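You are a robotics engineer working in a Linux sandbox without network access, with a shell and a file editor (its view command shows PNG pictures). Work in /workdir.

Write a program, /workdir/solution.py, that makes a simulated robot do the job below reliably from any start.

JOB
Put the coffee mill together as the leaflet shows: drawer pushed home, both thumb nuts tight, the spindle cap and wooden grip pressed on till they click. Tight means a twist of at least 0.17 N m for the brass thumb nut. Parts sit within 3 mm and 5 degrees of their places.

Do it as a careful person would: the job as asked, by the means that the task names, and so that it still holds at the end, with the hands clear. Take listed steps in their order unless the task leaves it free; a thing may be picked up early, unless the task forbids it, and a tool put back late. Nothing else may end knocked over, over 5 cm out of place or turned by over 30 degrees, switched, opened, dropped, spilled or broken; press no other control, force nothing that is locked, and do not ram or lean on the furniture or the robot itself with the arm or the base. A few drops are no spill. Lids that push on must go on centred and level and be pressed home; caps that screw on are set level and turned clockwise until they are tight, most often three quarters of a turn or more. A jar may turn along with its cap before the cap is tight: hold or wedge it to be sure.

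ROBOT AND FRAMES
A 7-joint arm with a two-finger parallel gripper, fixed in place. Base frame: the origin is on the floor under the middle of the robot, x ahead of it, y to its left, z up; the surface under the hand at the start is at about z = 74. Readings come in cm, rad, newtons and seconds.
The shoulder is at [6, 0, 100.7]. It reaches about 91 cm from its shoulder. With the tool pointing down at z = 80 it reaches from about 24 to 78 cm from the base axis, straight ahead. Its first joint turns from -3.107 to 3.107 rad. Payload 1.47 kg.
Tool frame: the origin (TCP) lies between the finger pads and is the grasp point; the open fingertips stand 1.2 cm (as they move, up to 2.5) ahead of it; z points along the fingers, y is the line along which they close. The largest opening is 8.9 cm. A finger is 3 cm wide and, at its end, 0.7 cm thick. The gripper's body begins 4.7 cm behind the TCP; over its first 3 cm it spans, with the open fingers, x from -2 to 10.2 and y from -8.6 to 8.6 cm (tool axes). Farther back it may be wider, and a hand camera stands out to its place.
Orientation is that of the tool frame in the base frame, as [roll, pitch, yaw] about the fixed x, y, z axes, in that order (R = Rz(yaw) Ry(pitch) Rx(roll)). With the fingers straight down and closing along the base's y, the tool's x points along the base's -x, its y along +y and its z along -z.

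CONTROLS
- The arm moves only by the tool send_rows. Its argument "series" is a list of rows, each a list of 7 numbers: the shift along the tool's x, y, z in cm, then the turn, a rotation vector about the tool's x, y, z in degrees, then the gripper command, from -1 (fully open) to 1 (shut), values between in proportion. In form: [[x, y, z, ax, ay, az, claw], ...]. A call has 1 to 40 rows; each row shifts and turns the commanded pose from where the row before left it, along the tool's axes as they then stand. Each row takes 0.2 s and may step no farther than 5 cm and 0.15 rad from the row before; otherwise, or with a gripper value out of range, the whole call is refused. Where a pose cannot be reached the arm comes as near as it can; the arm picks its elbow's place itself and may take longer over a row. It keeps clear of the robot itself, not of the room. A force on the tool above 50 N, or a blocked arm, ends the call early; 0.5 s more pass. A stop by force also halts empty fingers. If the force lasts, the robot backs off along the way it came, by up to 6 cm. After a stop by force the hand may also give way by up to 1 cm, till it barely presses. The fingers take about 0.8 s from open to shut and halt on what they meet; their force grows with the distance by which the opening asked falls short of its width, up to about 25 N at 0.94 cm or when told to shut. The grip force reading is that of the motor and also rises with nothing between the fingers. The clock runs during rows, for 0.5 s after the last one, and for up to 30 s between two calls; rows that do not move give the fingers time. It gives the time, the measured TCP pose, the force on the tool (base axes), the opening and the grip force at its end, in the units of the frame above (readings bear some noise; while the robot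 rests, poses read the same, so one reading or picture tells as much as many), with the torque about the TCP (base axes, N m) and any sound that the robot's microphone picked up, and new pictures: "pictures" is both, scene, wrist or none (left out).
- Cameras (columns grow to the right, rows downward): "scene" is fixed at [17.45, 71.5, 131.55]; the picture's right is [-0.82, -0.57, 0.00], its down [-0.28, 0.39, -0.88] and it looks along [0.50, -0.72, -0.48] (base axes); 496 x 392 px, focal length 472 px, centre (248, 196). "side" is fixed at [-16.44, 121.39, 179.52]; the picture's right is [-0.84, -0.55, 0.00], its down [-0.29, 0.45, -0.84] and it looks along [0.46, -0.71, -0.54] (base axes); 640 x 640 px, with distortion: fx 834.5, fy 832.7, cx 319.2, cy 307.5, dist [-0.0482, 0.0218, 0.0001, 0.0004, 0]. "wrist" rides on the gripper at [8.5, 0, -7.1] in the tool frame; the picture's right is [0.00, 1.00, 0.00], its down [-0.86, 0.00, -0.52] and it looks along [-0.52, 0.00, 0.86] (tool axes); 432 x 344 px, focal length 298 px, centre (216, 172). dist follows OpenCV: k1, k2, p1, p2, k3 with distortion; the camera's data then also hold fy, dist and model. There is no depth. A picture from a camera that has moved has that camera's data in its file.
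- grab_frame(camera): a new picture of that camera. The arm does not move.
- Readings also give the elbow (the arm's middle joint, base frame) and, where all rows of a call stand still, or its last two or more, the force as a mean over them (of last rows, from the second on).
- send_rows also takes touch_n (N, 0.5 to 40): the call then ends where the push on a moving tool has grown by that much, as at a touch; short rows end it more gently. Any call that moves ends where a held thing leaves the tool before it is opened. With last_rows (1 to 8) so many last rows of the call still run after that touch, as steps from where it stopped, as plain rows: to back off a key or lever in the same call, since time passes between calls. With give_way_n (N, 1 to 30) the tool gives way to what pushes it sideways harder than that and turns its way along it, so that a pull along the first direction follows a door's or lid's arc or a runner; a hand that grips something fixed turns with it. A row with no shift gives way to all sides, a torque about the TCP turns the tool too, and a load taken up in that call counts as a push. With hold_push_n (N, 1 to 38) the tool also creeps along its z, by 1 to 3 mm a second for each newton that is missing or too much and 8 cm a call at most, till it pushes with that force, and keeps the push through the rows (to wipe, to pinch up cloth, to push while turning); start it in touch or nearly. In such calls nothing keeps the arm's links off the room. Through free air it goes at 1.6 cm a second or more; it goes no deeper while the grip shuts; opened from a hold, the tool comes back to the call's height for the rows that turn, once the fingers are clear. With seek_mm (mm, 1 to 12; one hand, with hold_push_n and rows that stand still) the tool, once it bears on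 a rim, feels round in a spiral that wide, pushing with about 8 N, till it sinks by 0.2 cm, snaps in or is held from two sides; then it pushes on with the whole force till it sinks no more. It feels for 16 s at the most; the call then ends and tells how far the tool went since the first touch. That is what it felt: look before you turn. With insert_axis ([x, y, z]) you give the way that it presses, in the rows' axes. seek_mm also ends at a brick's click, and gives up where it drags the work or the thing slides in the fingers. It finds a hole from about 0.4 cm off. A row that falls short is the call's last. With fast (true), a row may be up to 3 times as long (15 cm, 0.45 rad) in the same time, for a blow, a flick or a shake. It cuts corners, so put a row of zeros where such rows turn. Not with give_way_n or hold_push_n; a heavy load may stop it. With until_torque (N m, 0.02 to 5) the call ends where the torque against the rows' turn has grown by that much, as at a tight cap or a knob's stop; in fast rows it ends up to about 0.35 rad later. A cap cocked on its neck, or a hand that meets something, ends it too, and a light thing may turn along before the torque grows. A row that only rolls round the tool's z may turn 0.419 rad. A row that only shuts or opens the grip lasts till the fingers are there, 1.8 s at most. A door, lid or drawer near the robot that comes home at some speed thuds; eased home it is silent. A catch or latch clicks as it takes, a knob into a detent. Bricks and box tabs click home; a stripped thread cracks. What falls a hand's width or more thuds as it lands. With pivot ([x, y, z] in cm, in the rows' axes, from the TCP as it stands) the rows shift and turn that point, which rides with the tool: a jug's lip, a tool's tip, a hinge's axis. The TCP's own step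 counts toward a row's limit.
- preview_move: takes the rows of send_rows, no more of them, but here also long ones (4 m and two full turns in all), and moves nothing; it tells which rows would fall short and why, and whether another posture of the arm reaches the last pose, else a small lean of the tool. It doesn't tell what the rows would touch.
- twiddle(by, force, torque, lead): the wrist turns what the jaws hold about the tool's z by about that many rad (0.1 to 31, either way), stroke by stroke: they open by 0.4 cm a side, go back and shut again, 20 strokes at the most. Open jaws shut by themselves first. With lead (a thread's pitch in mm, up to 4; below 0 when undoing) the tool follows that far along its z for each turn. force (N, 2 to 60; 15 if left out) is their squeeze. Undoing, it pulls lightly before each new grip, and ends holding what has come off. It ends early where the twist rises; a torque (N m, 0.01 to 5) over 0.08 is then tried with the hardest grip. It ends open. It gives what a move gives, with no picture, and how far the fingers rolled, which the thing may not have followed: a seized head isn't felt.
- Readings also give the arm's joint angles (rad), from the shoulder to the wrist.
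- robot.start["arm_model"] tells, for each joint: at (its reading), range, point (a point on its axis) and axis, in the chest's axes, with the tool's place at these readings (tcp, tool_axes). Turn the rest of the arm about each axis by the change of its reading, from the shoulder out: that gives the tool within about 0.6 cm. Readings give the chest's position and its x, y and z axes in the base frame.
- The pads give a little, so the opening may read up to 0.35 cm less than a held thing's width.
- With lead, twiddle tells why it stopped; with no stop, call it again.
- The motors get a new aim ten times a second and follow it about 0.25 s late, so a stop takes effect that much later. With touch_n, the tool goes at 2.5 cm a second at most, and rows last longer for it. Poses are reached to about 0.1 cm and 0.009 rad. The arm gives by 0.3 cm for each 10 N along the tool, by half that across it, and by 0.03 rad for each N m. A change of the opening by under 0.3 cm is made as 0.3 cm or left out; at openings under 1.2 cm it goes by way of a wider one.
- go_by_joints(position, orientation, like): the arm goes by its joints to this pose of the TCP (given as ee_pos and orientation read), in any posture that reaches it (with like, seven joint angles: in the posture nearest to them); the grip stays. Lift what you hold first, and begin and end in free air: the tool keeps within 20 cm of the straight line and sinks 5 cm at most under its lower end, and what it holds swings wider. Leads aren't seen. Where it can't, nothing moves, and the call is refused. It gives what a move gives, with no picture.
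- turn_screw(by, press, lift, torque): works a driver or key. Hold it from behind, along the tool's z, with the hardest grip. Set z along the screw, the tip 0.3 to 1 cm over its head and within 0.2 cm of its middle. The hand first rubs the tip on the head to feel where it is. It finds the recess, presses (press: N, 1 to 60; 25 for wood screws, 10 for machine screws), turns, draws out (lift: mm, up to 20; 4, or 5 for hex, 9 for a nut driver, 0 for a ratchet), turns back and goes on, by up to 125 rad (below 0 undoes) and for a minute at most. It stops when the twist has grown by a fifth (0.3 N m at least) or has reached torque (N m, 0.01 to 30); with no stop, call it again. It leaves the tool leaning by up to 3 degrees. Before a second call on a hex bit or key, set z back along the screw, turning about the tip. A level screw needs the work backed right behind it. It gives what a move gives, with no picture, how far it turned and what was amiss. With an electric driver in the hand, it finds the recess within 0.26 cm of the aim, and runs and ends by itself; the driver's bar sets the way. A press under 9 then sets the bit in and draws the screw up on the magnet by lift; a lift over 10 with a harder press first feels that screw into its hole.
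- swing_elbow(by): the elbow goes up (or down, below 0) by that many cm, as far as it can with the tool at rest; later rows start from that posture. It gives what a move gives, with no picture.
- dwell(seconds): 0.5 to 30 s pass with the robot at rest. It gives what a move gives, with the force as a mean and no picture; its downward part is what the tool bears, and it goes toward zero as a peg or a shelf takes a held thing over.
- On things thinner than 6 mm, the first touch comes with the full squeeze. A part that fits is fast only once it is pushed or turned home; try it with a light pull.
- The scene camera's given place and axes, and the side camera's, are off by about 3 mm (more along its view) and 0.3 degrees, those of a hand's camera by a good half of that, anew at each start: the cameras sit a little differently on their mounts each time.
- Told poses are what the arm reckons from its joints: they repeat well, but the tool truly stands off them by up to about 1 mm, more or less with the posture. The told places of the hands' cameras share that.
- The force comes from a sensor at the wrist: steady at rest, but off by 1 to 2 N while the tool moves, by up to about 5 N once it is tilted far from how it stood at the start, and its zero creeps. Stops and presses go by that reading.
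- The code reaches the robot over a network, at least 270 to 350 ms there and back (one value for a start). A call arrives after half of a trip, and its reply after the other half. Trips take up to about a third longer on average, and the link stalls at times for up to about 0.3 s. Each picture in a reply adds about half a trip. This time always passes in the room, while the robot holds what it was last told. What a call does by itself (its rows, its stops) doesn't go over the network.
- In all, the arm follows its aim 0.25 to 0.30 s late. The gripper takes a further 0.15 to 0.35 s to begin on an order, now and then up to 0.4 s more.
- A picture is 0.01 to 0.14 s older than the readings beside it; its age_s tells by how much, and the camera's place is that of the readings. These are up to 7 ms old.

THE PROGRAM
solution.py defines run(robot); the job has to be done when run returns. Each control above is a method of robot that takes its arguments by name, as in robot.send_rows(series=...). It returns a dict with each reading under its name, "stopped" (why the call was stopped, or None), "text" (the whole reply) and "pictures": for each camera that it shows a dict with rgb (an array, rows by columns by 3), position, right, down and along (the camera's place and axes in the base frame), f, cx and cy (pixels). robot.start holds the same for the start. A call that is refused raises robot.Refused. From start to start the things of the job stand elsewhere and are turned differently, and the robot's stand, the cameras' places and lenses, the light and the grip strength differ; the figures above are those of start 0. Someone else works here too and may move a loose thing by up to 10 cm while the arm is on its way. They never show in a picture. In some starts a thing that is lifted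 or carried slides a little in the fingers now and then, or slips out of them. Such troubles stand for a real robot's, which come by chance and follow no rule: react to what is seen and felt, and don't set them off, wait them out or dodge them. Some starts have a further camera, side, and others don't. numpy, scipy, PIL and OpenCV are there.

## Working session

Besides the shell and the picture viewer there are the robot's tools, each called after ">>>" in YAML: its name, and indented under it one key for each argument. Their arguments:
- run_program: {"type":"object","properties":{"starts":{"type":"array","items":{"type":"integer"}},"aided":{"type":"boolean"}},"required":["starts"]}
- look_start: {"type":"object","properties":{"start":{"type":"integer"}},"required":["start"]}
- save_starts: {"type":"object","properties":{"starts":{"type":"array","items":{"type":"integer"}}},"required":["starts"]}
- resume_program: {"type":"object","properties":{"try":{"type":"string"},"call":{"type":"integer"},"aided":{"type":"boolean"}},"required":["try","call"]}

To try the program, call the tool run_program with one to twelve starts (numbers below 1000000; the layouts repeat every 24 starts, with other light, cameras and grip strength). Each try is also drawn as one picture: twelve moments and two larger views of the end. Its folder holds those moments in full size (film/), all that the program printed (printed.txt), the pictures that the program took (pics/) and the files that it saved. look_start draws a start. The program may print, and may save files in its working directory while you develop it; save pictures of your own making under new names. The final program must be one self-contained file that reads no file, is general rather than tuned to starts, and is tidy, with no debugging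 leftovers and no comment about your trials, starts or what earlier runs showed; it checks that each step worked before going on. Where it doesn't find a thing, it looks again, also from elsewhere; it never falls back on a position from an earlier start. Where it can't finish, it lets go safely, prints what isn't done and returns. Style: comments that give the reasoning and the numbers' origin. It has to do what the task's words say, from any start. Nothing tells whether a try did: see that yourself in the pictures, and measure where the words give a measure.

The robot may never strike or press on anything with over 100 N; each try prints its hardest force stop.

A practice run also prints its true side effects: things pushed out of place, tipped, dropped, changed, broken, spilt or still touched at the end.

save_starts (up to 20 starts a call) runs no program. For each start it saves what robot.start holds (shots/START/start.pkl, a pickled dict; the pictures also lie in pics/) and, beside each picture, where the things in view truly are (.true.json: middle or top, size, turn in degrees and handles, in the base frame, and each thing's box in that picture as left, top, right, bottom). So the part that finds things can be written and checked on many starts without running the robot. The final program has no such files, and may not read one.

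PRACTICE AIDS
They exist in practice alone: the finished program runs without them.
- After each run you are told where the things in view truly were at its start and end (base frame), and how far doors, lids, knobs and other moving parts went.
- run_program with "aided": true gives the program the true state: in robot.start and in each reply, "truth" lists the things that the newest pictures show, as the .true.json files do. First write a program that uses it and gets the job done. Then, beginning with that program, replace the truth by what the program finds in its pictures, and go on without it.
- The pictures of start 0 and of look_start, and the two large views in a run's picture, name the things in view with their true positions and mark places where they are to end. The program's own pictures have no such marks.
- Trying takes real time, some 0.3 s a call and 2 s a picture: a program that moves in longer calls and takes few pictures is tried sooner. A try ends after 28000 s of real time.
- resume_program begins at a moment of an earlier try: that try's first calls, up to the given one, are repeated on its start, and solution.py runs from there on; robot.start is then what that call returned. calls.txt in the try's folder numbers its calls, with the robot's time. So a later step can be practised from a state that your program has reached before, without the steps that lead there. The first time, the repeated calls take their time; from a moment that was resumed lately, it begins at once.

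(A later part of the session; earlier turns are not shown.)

```bash
cd /workdir; awk '/#64[9] |#65[0-9] |#6[6-9][0-9] |#7[0-9][0-9] |#8[0-9][0-9] /' runs/034_start162/log.txt | grep -v " route \|glide\| mill 0\.[5-9]\|true bean\|stall" | cut -c1-170 | head -120
```

```text
1242.1 #656 examine nut [0.62, 0.69] short -0.02 aside 0.04 askew 5.3
1242.1 #656 ===== lid cpu 60
1248.1 #660 confirm lid [0.81] [ 67.35 -36.05  75.99] 2
1248.1 #660       true hopper lid [67.3, -36.2, 75.9] tilt 0 yaw -90.0 mine-true [0.05 0.15 0.09] tilt 1.6
1248.1 #660 plan lid 1.2 (0.4, 2, 0)
1256.5 #663 take lid 0.81 0.74 True [ 0.   -0.03 -0.02]
1256.5 #663       true hopper lid [67.3, -36.2, 75.9] tilt 0 yaw -90.0 mine-true [0.05 0.11 0.06] tilt 1.3
1263.8 #666 grip 0.0 1.41 [-0.02  0.04  0.01]
1268.3 #669 TROUBLE the fingers closed to 0.0 cm on the lid, not to 1.4
1280.6 #678 confirm lid [0.0, 0.25, 0.39] [ 73.31 -36.04  77.21] 78
1280.6 #678       true hopper lid [75.1, -36.2, 75.9] tilt 0 yaw -90.0 mine-true [-1.79  0.16  1.31] tilt 78.3
1294.5 #686 search lid [ 67.35 -36.09  75.96]
1294.5 #686 suspects lid [(0.77, array([ 65., -44.,  76.])), (0.49, array([ 96., -18.,  75.])), (0.38, array([ 79., -11.,  76.])), (0.38, array([ 62., -27.,  75.]))]
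1311.9 #690 confirm lid [0.76] [ 64.89 -44.03  76.02] 1
1311.9 #690       true hopper lid [64.9, -44.1, 75.9] tilt 0 yaw -84.0 mine-true [-0.01  0.07  0.12] tilt 1.2
1311.9 #690 plan lid 4.0 (2.5, 16, 15)
1316.5 #693 take lid 0.76 0.79 True [ 0.01 -0.02 -0.  ]
1316.5 #693       true hopper lid [64.9, -44.1, 75.9] tilt 0 yaw -84.0 mine-true [-0.    0.05  0.11] tilt 0.9
1323.7 #696 grip 1.4 1.41 [-0.05  0.03 -0.02]
1325.8 #698 gauge lid [0.67, 0.58, 0.59, 0.59, 0.6] [-0.03  0.02  0.02] [-0.09 -0.71  0.09] 1.4
1325.8 #698       true hopper lid [64.9, -44.1, 78.9] tilt 0 yaw -84.0 mine-true [0.07 0.   0.1 ] tilt 0.4
1331.2 #702 gauge lid [0.67, 0.18, 0.17, 0.53, 0.55] [0.   0.   0.07] [0.07 0.96 0.21] 1.4
1331.2 #702       true hopper lid [59.7, -16.4, 92.4] tilt 0 yaw -92.0 mine-true [0.03 0.02 0.15] tilt 1.1
1331.2 #702 guide hopper [0.69] [ 0.06  0.14 19.04] [-0.  0. -0.]
1331.2 #702       true hopper lid [59.7, -16.4, 92.4] tilt 0 yaw -92.0 mine-true [0.03 0.02 0.15] tilt 1.1
1337.0 #704 gate 15.2 0 14.43 [0.2 0.  0.7] [0.01 0.19]
1338.5 #706 gauge lid [0.71, 0.17, 0.27, 0.38, 0.58] [0.   0.07 0.09] [-0.74  0.9  -0.9 ] 1.4
1338.5 #706       true hopper lid [59.6, -16.4, 89.1] tilt 1 yaw -92.0 mine-true [0.02 0.06 0.24] tilt 1.3
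1338.5 #706       true hopper lid [59.6, -16.4, 89.1] tilt 1 yaw -92.0 mine-true [0.02 0.06 0.24] tilt 1.3
1348.8 #711 gate 13.6 0 13.41 [-0.1 -0.3  2.4] [-0.02 -0.04]
1362.5 #717 lowered 13.38 13.25 [ 0.1 -0.2  1.9]
1373.7 #725 guide hopper [0.82] [ 0.06  0.12 19.03] [ 0. -0.  0.]
1373.7 #725 examine lid [0.69, 0.69] short -0.11 aside 0.07 askew 1.6
1373.7 #725       true hopper lid [59.4, -16.5, 88.4] tilt 0 yaw -93.0 mine-true [ 0.03  0.04 -0.05] tilt 0.7
1373.7 #725 ===== lid cpu 80
1381.9 #731 confirm lid [0.63, 0.63, 0.43] [ 75.09 -35.99  76.12] 1
1381.9 #731       true hopper lid [75.1, -36.2, 75.9] tilt 0 yaw -90.0 mine-true [-0.01  0.21  0.22] tilt 0.8
1381.9 #731 plan lid 8.7 (2.5, 29, 30)
1392.9 #734 take lid 0.64 0.56 True [0.03 0.02 0.03]
1392.9 #734       true hopper lid [75.1, -36.2, 75.9] tilt 0 yaw -90.0 mine-true [0.02 0.23 0.25] tilt 3.2
1399.9 #737 grip 1.4 1.41 [ 0.03  0.02 -0.02]
1401.9 #739 gauge lid [0.44, 0.22, 0.46, 0.47, 0.47] [ 0.   -0.03 -0.13] [-1.18 -2.92 -1.36] 1.4
1401.9 #739       true hopper lid [75.1, -36.0, 79.0] tilt 0 yaw -90.0 mine-true [-0.01  0.01 -0.  ] tilt 0.6
1409.5 #743 gauge lid [0.56, 0.25, 0.47, 0.43, 0.44] [0.   0.01 0.  ] [ 0.66 -0.66  0.82] 1.4
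1409.5 #743       true hopper lid [52.4, -16.2, 92.5] tilt 0 yaw 87.0 mine-true [0.07 0.12 0.03] tilt 0.6
1409.5 #743 guide hopper [0.87] [ 0.06  0.17 19.03] [ 0. -0.  0.]
1409.5 #743       true hopper lid [52.4, -16.2, 92.5] tilt 0 yaw 87.0 mine-true [0.07 0.12 0.03] tilt 0.6
1417.1 #746 gate 15.2 0 14.74 [-0.6  0.6  0.2] [-0.02  0.33]
1440.7 #756 gauge lid [0.34, 0.48, 0.2, 0.23, 0.23] [ 0.    0.   -0.03] [-0.94  8.21 -2.33] 1.4
1440.7 #756       true hopper lid [52.5, -16.3, 89.7] tilt 8 yaw 91.0 mine-true [0.12 0.06 0.06] tilt 8.3
1440.7 #756       true hopper lid [52.5, -16.3, 89.7] tilt 8 yaw 91.0 mine-true [0.12 0.06 0.06] tilt 8.3
1449.5 #761 gate 13.6 0 14.19 [-0.6  1.1  0. ] [-0.01  0.24]
1450.8 #763 gauge lid [0.28, 0.52, 0.54, 0.39, 0.36] [-0.   -0.01  0.03] [-2.32  5.31 -0.79] 1.4
1450.8 #763       true hopper lid [52.5, -16.3, 90.0] tilt 6 yaw 90.0 mine-true [0.23 0.06 0.04] tilt 5.7
1450.8 #763       true hopper lid [52.5, -16.3, 90.0] tilt 6 yaw 90.0 mine-true [0.23 0.06 0.04] tilt 5.7
1466.9 #771 gate 13.6 1 14.41 [-2.4  0.4  0.5] [0.01 0.23]
1484.5 #780 gate 13.6 1 13.81 [-1.9  0.5  1.2] [ 0.05 -0.02]
1498.8 #787 gate 13.6 1 13.32 [-0.5  0.8  0.2] [-0.01  0.17]
1501.4 #789 lowered 13.34 13.25 [-0.6  1.   0. ]
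1505.7 #792    ! send_rows  ['out of reach, approached as far as the arm can: row 2 (row 2: the arm is stretched; short by 2.0 cm and 0.0 rad)'] open 2.88
1515.3 #799 guide hopper [0.44] [ 0.09  0.09 19.03] [ 0. -0. -0.]
1515.3 #799 examine lid [0.39, 0.38] short 0.59 aside 0.11 askew 8.6
1515.3 #799       true hopper lid [52.9, -16.4, 87.6] tilt 70 yaw 88.0 mine-true [-0.2   0.02  0.91] tilt 8.6
1529.2 #806 guide hopper [0.43] [-0.01  0.   19.03] [ 0. -0. -0.]
1529.2 #806 examine lid [0.32, 0.34] short 0.21 aside 0.10 askew 4.2
1529.2 #806       true hopper lid [52.9, -16.4, 87.6] tilt 70 yaw 88.0 mine-true [-0.28  0.37  0.8 ] tilt 4.2
1529.2 #806 TROUBLE the lid is not to be seen in its place
1549.8 #819 search lid [ 52.56 -16.12  88.51]
1549.8 #819 suspects lid [(0.49, array([ 53., -16.,  87.])), (0.47, array([ 53., -16.,  88.])), (0.38, array([ 54., -16.,  92.])), (0.37, array([ 52., -16.,  89.]))]
1571.2 #823 confirm lid [0.49, 0.33, 0.47] [ 52.95 -16.38  87.32] 74
1571.2 #823       true hopper lid [52.9, -16.4, 87.6] tilt 70 yaw 88.0 mine-true [ 0.05  0.02 -0.28] tilt 74.5
1577.8 #827 confirm lid [0.55, 0.34, 0.54] [ 52.81 -16.44  87.45] 70
1577.8 #827       true hopper lid [52.9, -16.4, 87.6] tilt 70 yaw 88.0 mine-true [-0.09 -0.04 -0.15] tilt 69.8
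1577.8 #827 plan lid 24.0 None
1612.7 #831 take lid 0.65 0.55 True [0.02 0.03 0.  ]
1612.7 #831       true hopper lid [52.9, -16.4, 87.6] tilt 70 yaw 88.0 mine-true [-0.07 -0.01 -0.15] tilt 70.0
1620.0 #834 grip 1.4 1.41 [0.01 0.04 0.08]
1623.0 #836 gauge lid [0.32, 0.35, 0.36, 0.6, 0.6] [0.   0.01 0.08] [-0.25  1.79  0.47] 1.4
1623.0 #836       true hopper lid [52.9, -16.5, 92.6] tilt 72 yaw 90.0 mine-true [-0.01  0.02 -0.03] tilt 71.9
1623.0 #836 put_down lid [ 38.   -32.    76.28] 65 0 35.2
1627.0 #839 gauge lid [0.7, 0.35, 0.22, 0.26, 0.58] [ 0.01  0.01 -0.01] [-0.28  0.01 -0.16] 1.4
1627.0 #839       true hopper lid [38.0, -32.1, 80.2] tilt 65 yaw 41.0 mine-true [ 0.05 -0.01  0.01] tilt 65.2
1645.0 #850 confirm lid [0.06, 0.62, 0.25] [ 39.7  -33.73  75.16] 0
1645.0 #850       true hopper lid [39.6, -33.8, 75.1] tilt 0 yaw 42.0 mine-true [0.1  0.07 0.06] tilt 0.5
1645.0 #850 plan lid 0.9 (0.4, 0, 0)
1652.1 #853 take lid 0.62 0.55 True [-0. -0.  0.]
1652.1 #853       true hopper lid [39.6, -33.8, 75.1] tilt 0 yaw 42.0 mine-true [0.1  0.07 0.06] tilt 0.5
1659.5 #856 grip 1.4 1.41 [-0.03 -0.02  0.  ]
1661.6 #858 gauge lid [0.43, 0.38, 0.35, 0.39, 0.37] [0.02 0.05 0.02] [-0.92 -3.32 -0.37] 1.4
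1661.6 #858       true hopper lid [39.6, -33.7, 78.2] tilt 0 yaw 42.0 mine-true [ 0.19  0.02 -0.05] tilt 3.3
1668.0 #862 gauge lid [0.47, 0.36, 0.36, 0.25, 0.35] [-0.   -0.   -0.03] [ 0.59 -1.53  0.25] 1.4
1668.0 #862       true hopper lid [52.3, -16.2, 92.6] tilt 3 yaw 88.0 mine-true [ 0.14  0.08 -0.06] tilt 1.7
1668.0 #862 guide hopper [0.66] [ 0.02  0.14 19.03] [ 0. -0. -0.]
1668.0 #862       true hopper lid [52.3, -16.2, 92.6] tilt 3 yaw 88.0 mine-true [ 0.14  0.08 -0.06] tilt 1.7
1674.0 #864 gate 15.2 0 14.46 [0.  0.6 1.2] [-0.01  0.31]
1675.7 #866 gauge lid [0.47, 0.42, 0.22, 0.41, 0.4] [0.   0.04 0.14] [0.33 4.81 0.83] 1.4
1675.7 #866       true hopper lid [52.2, -16.1, 89.3] tilt 4 yaw 88.0 mine-true [0.2  0.06 0.16] tilt 4.6
1675.7 #866       true hopper lid [52.2, -16.1, 89.3] tilt 4 yaw 88.0 mine-true [0.2  0.06 0.16] tilt 4.6
1682.4 #869 gate 13.6 0 13.33 [0.  0.7 2.1] [0.02 0.08]
1685.6 #871 lowered 13.33 13.25 [0.  0.7 1.4]
1696.8 #879 guide hopper [0.55] [-0.05  0.03 19.03] [ 0. -0. -0.]
1696.8 #879 examine lid [0.72, 0.72] short -0.12 aside 0.16 askew 1.8
1696.8 #879       true hopper lid [52.5, -16.2, 88.4] tilt 0 yaw 88.0 mine-true [ 0.16  0.02 -0.  ] tilt 1.8
1696.8 #879 ===== wheel cpu 153
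1705.6 #884 confirm wheel [0.68, 0.7, 0.7] [56.53  3.15 75.75] 1
1705.6 #884       true setting wheel [56.5, 3.0, 75.8] tilt 0 yaw -90.0 mine-true [ 0.03  0.15 -0.05] tilt 1.3
1705.6 #884 plan wheel 1.1 (0.2, 1, 0)
1711.3 #887 take wheel 0.69 0.7 True [-0.01 -0.01  0.  ]
1711.3 #887       true setting wheel [56.5, 3.0, 75.8] tilt 0 yaw -90.0 mine-true [ 0.03  0.15 -0.05] tilt 178.7
1719.3 #890 grip 3.92 4.0 [-0.03 -0.02  0.06]
1721.4 #892 gauge wheel [0.79, 0.61, 0.65, 0.64, 0.66] [-0.08  0.06  0.08] [ 0.49 -0.86 -0.03] 3.92
1721.4 #892       true setting wheel [56.5, 3.1, 78.9] tilt 1 yaw -90.0 mine-true [ 0.02  0.08 -0.04] tilt 179.1
1728.1 #896 gauge wheel [0.72, 0.5, 0.59, 0.59, 0.6] [-0.   -0.01  0.  ] [-0.26 -0.01 -0.09] 3.92
1728.1 #896       true setting wheel [55.9, -16.3, 95.9] tilt 1 yaw -94.0 mine-true [0.09 0.06 0.02] tilt 179.8
1728.1 #896 guide spindle [0.58 0.54] [ 0.03 -0.24 19.  ] [ 1.01 -0.01  0.  ]
1728.1 #896       true setting wheel [55.9, -16.3, 95.9] tilt 1 yaw -94.0 mine-true [0.09 0.06 0.02] tilt 179.8
1728.1 #896       true mill spindle [55.8, -16.3, 86.6] tilt 0 yaw -108.0 mine-true [0.04 0.13 0.07] tilt 1.0
1734.1 #898 gate 19.3 0 18.65 [0.2 0.  1.1] [ 0.03 -0.04]
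```

```bash
cd /workdir; ls src dev; wc -l src/*
```

```text
dev:
__pycache__
build.sh
collect.py
data.py
dbg_find.py
ed.py
lg.sh
mo.py
poses.pkl
replay.py
sol.py
t_end.py
t_ex.py
t_find.py
t_gauge.py
t_gauge2.py
t_imprint.py
t_pecks.py
t_plan.py
t_regrasp.py
tomo.py
tomo2.py
wrap.py

src:
a_base.py
b_arm.py
c_shapes.py
d_view.py
e_find.py
f_plan.py
g_parts.py
h_scout.py
i_handle.py
j_job.py
    90 src/a_base.py
   140 src/b_arm.py
   243 src/c_shapes.py
   300 src/d_view.py
   294 src/e_find.py
   240 src/f_plan.py
    83 src/g_parts.py
   246 src/h_scout.py
   292 src/i_handle.py
   383 src/j_job.py
  2311 total
```

```bash
cd /workdir; cat src/a_base.py src/b_arm.py
```

```text
"""Put the coffee mill together as its leaflet shows.

Every thing of the job has a small solid model.  The wrist camera's sharp edges
are fitted to these models, which tells where a part lies, how it sits in the
fingers and whether it has gone home; the same models keep the hand clear of
the other things.  Lengths are in cm, angles in degrees, joint angles in rad,
and a pose is a 4 x 4 matrix in the robot's base frame.
"""
import itertools
from collections import namedtuple
from functools import cached_property, lru_cache

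import cv2
import numpy as np
from scipy import ndimage
from scipy.spatial import cKDTree
from scipy.spatial.transform import Rotation

cv2.setNumThreads(1)

TABLE = 74.0                    # the table's top, from the task
X, Y, Z = np.eye(3)


# ---------------------------------------------------------------- poses

def shift(x=0.0, y=0.0, z=0.0):
    pose = np.eye(4)
    pose[:3, 3] = x, y, z
    return pose


def turn(axis, degrees, about=(0, 0, 0)):
    """A turn round an axis that runs through the point `about`."""
    pose = np.eye(4)
    pose[:3, :3] = cv2.Rodrigues(unit(axis) * np.radians(degrees))[0]
    pose[:3, 3] = about - pose[:3, :3] @ about
    return pose


def nudge(step, about=(0, 0, 0)):
    """Six numbers as a pose: a shift, and a rotation vector (rad) at `about`."""
    pose = np.eye(4)
    pose[:3, :3] = cv2.Rodrigues(np.array(step[3:6], float))[0]
    pose[:3, 3] = step[:3] + about - pose[:3, :3] @ about
    return pose


def inverse(pose):
    return np.linalg.inv(pose)


def carry(pose, points):
    """Points in a pose's frame, given in the frame that the pose stands in."""
    return np.asarray(points, float) @ pose[:3, :3].T + pose[:3, 3]


def length(vectors):
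    return np.linalg.norm(vectors, axis=-1)


def unit(vectors):
    vectors = np.asarray(vectors, float)
    return vectors / np.maximum(length(vectors), 1e-12)[..., None]


def rotation_vector(matrices):
    return Rotation.from_matrix(matrices[..., :3, :3]).as_rotvec()


def angle_between(a, b):
    return np.degrees(np.arccos(np.clip(np.sum(unit(a) * unit(b), -1), -1, 1)))


def heading(vector):
    return float(np.degrees(np.arctan2(vector[1], vector[0])))


def wrap(degrees, period=360.0):
    return (degrees + period / 2) % period - period / 2


def hand_down(yaw=0.0, pitch=0.0):
    """Fingers down, the camera on the side that `yaw` points to; a pitch
    swings the fingertips toward that side."""
    return turn(Z, yaw) @ turn(Y, -pitch) @ np.diag([1.0, -1, -1, 1])


class Trouble(Exception):
    """A step did not go as planned; the message says what was seen or felt."""


# ---------------------------------------------------------------- the arm

WIDEST = 8.89                   # the fingers' largest opening


def finger_reach(opening):
    """How far the fingertips stand ahead of the TCP.  They swing on links, so
    this changes with the opening; measured by touching the table."""
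    return float(np.interp(opening, [0, 1.1, 2.2, 3.6, 5.3, 7.07, WIDEST],
                           [2.47, 2.54, 2.57, 2.45, 2.25, 1.87, 1.25]))


class Arm:
    """The robot's controls in terms of poses, and the arm's kinematics."""

    def __init__(self, robot):
        self.robot = robot
        model = {key: np.array(value, float)
                 for key, value in robot.start["arm_model"].items()}
        chest = shift(*robot.start["chest position"])
        chest[:3, :3] = np.transpose(robot.start["chest axes"])
        self.zero, self.limits = model["at"], model["range"]
        self.pivots = carry(chest, model["point"])
        self.axes = unit(model["axis"] @ chest[:3, :3].T)
        tool = shift(*model["tcp"])
        tool[:3, :3] = Rotation.from_matrix(model["tool_axes"].T).as_matrix()
        self.tool = chest @ tool
        self.shoulder = self.pivots[1]
        self.claw, self.clicked = -1.0, False
        self.read(robot.start)
        self.aim = self.pose

    def read(self, reply):
        self.pose = shift(*reply["ee_pos"])
        self.pose[:3, :3] = Rotation.from_euler("xyz", reply["orientation"]).as_matrix()
        self.joints = np.array(reply["joint angles"], float)
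        self.opening = reply["opening"]
        self.force = np.array(reply["contact_force"], float)  #D
        self.twist = reply["moment"][2]
        self.stopped = reply["stopped"] or ""
        self.text = reply["text"]
        for line in self.text.splitlines():
            if line.startswith("heard") and ("snap" in line or "pop" in line):
                self.clicked = line.rfind("snap") > line.rfind("pop")   # a push fit pops as it comes off

    def call(self, control, **arguments):
        try:
            self.read(getattr(self.robot, control)(**arguments))
        except self.robot.Refused as refusal:
            raise Trouble(f"{control} was refused: {refusal}") from None

    def forward(self, joints):
        """Tool poses, and each joint's pivot and axis, for rows of joint angles."""
        joints = np.atleast_2d(joints)
        link = np.tile(np.eye(4), (len(joints), 1, 1))
        pivots, axes = [], []
        for pivot, axis, angle in zip(self.pivots, self.axes, (joints - self.zero).T):
            pivots.append(link[:, :3, :3] @ pivot + link[:, :3, 3])
            axes.append(link[:, :3, :3] @ axis)
            step = np.tile(np.eye(4), (len(joints), 1, 1))
            step[:, :3, :3] = Rotation.from_rotvec(np.outer(angle, axis)).as_matrix()
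            step[:, :3, 3] = pivot - step[:, :3, :3] @ pivot
            link = link @ step
        return link @ self.tool, np.stack(pivots, 1), np.stack(axes, 1)

    def solve(self, poses):
        """Joint angles for tool poses, and which of them can be reached.  The
        third joint stays at zero, which keeps the elbow up, away from the table."""
        poses = np.reshape(poses, (-1, 4, 4))
        wrist = poses[:, :3, 3] - 22 * poses[:, :3, 2] - self.shoulder
        joints = np.tile([0, 0.2, 0, 1.3, 0, 1.1, 0], (len(poses), 1))
        joints[:, 0] = np.arctan2(wrist[:, 1], wrist[:, 0])
        rest = np.swapaxes(self.forward(joints)[0], 1, 2)[:, :3, :3] @ poses[:, :3, :3]
        joints[:, 6] = np.arctan2(rest[:, 1, 0] - rest[:, 0, 1], rest[:, 0, 0] + rest[:, 1, 1])
        todo = np.arange(len(poses))
        for _ in range(40):     # damped least squares; 30 cm weigh as much as 1 rad
            now, pivots, axes = self.forward(joints[todo])
            miss = np.c_[(poses[todo, :3, 3] - now[:, :3, 3]) / 30, rotation_vector(
                poses[todo, :3, :3] @ np.swapaxes(now[:, :3, :3], 1, 2))]
            slope = np.concatenate([np.cross(axes, now[:, None, :3, 3] - pivots) / 30, axes], 2)
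            slope[:, 2] = 0
            step = (slope @ np.linalg.solve(np.swapaxes(slope, 1, 2) @ slope + 1e-3 * np.eye(6),
                                            miss[..., None]))[..., 0]
            joints[todo] += step / np.maximum(1, np.abs(step).max(1) / 0.4)[:, None]
            todo = todo[length(miss) > 5e-4]
            if not len(todo):
                break
        joints[:, 6] = wrap(joints[:, 6], 2 * np.pi)
        reached = ((joints > self.limits[:, 0] + 0.06) & (joints < self.limits[:, 1] - 0.06)).all(1)
        reached &= (joints[:, 3] > 0.62) & (joints[:, 3] < 2.9)     # the elbow is straight at 0.4
        reached &= np.abs(joints[:, 4]) < 1.9                       # the wrist is not flipped over
        reached[todo] = False
        return joints, reached

    def jump(self, goal):
        """Go through free air, straight in the joints.  A swing of over 0.8 rad is
        split, since the tool has to keep within 20 cm of a straight line."""
        count = int(np.abs(goal - self.joints)[:6].max() / 0.8) + 1
        for joints in np.linspace(self.joints, goal, count + 1)[1:]:
            pose = self.forward(joints)[0][0]
            self.call("go_by_joints", position=pose[:3, 3].tolist(), like=joints.tolist(),
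                      orientation=Rotation.from_matrix(pose[:3, :3]).as_euler("xyz").tolist())
            self.aim = self.pose
            self.asked = pose  #D
            if self.stopped:
                return False
        return True

    def rows(self, start, goal, step, degrees):
        """Rows for a straight move, in even steps no longer than those given."""
        way = goal[:3, 3] - start[:3, 3]
        spin = rotation_vector(start[:3, :3].T @ goal[:3, :3])
        count = int(max(1, np.ceil(length(way) / step), np.ceil(np.degrees(length(spin)) / degrees)))
        frames = start[:3, :3] @ Rotation.from_rotvec(np.outer(range(count), spin / count)).as_matrix()
        return [[*(way / count @ frame), *np.degrees(spin / count), self.claw] for frame in frames]

    def send(self, rows, **options):
        self.call("send_rows", series=np.array(rows, float).tolist(), **options)

    def glide(self, *goals, step=3.0, degrees=7.0, **options):
        """Move straight through poses, with one step length for all or one for each.  Rows add up
        from the commanded pose, not the measured one, so that is tracked in `aim`.  True if not stopped."""
        start = self.aim
        rows = [row for leg in zip((start,) + goals, goals, np.broadcast_to(step, len(goals)))
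                for row in self.rows(*leg, degrees)]
        for first in range(0, len(rows), 40):
            self.send(rows[first:first + 40], **options)
            if self.stopped or "out of reach" in self.text:
                self.aim = self.pose
                return False
        LOG("   glide", len(rows), "miss", self.pose[:3, 3] - goals[-1][:3, 3], np.degrees(rotation_vector(inverse(goals[-1]) @ self.pose)), *(["after jump", start[:3, 3] - self.asked[:3, 3]] if getattr(self, "asked", None) is not None else [])); self.asked = None  #D
        self.aim = self.pose if "hold_push_n" in options else goals[-1]
        return True

    def grip(self, opening):
        """Bring the fingers to an opening; 0 is the full squeeze."""
        self.claw = float(np.clip(1 - 2 * opening / WIDEST, -1, 1))
        self.send([[0, 0, 0, 0, 0, 0, self.claw]])
```

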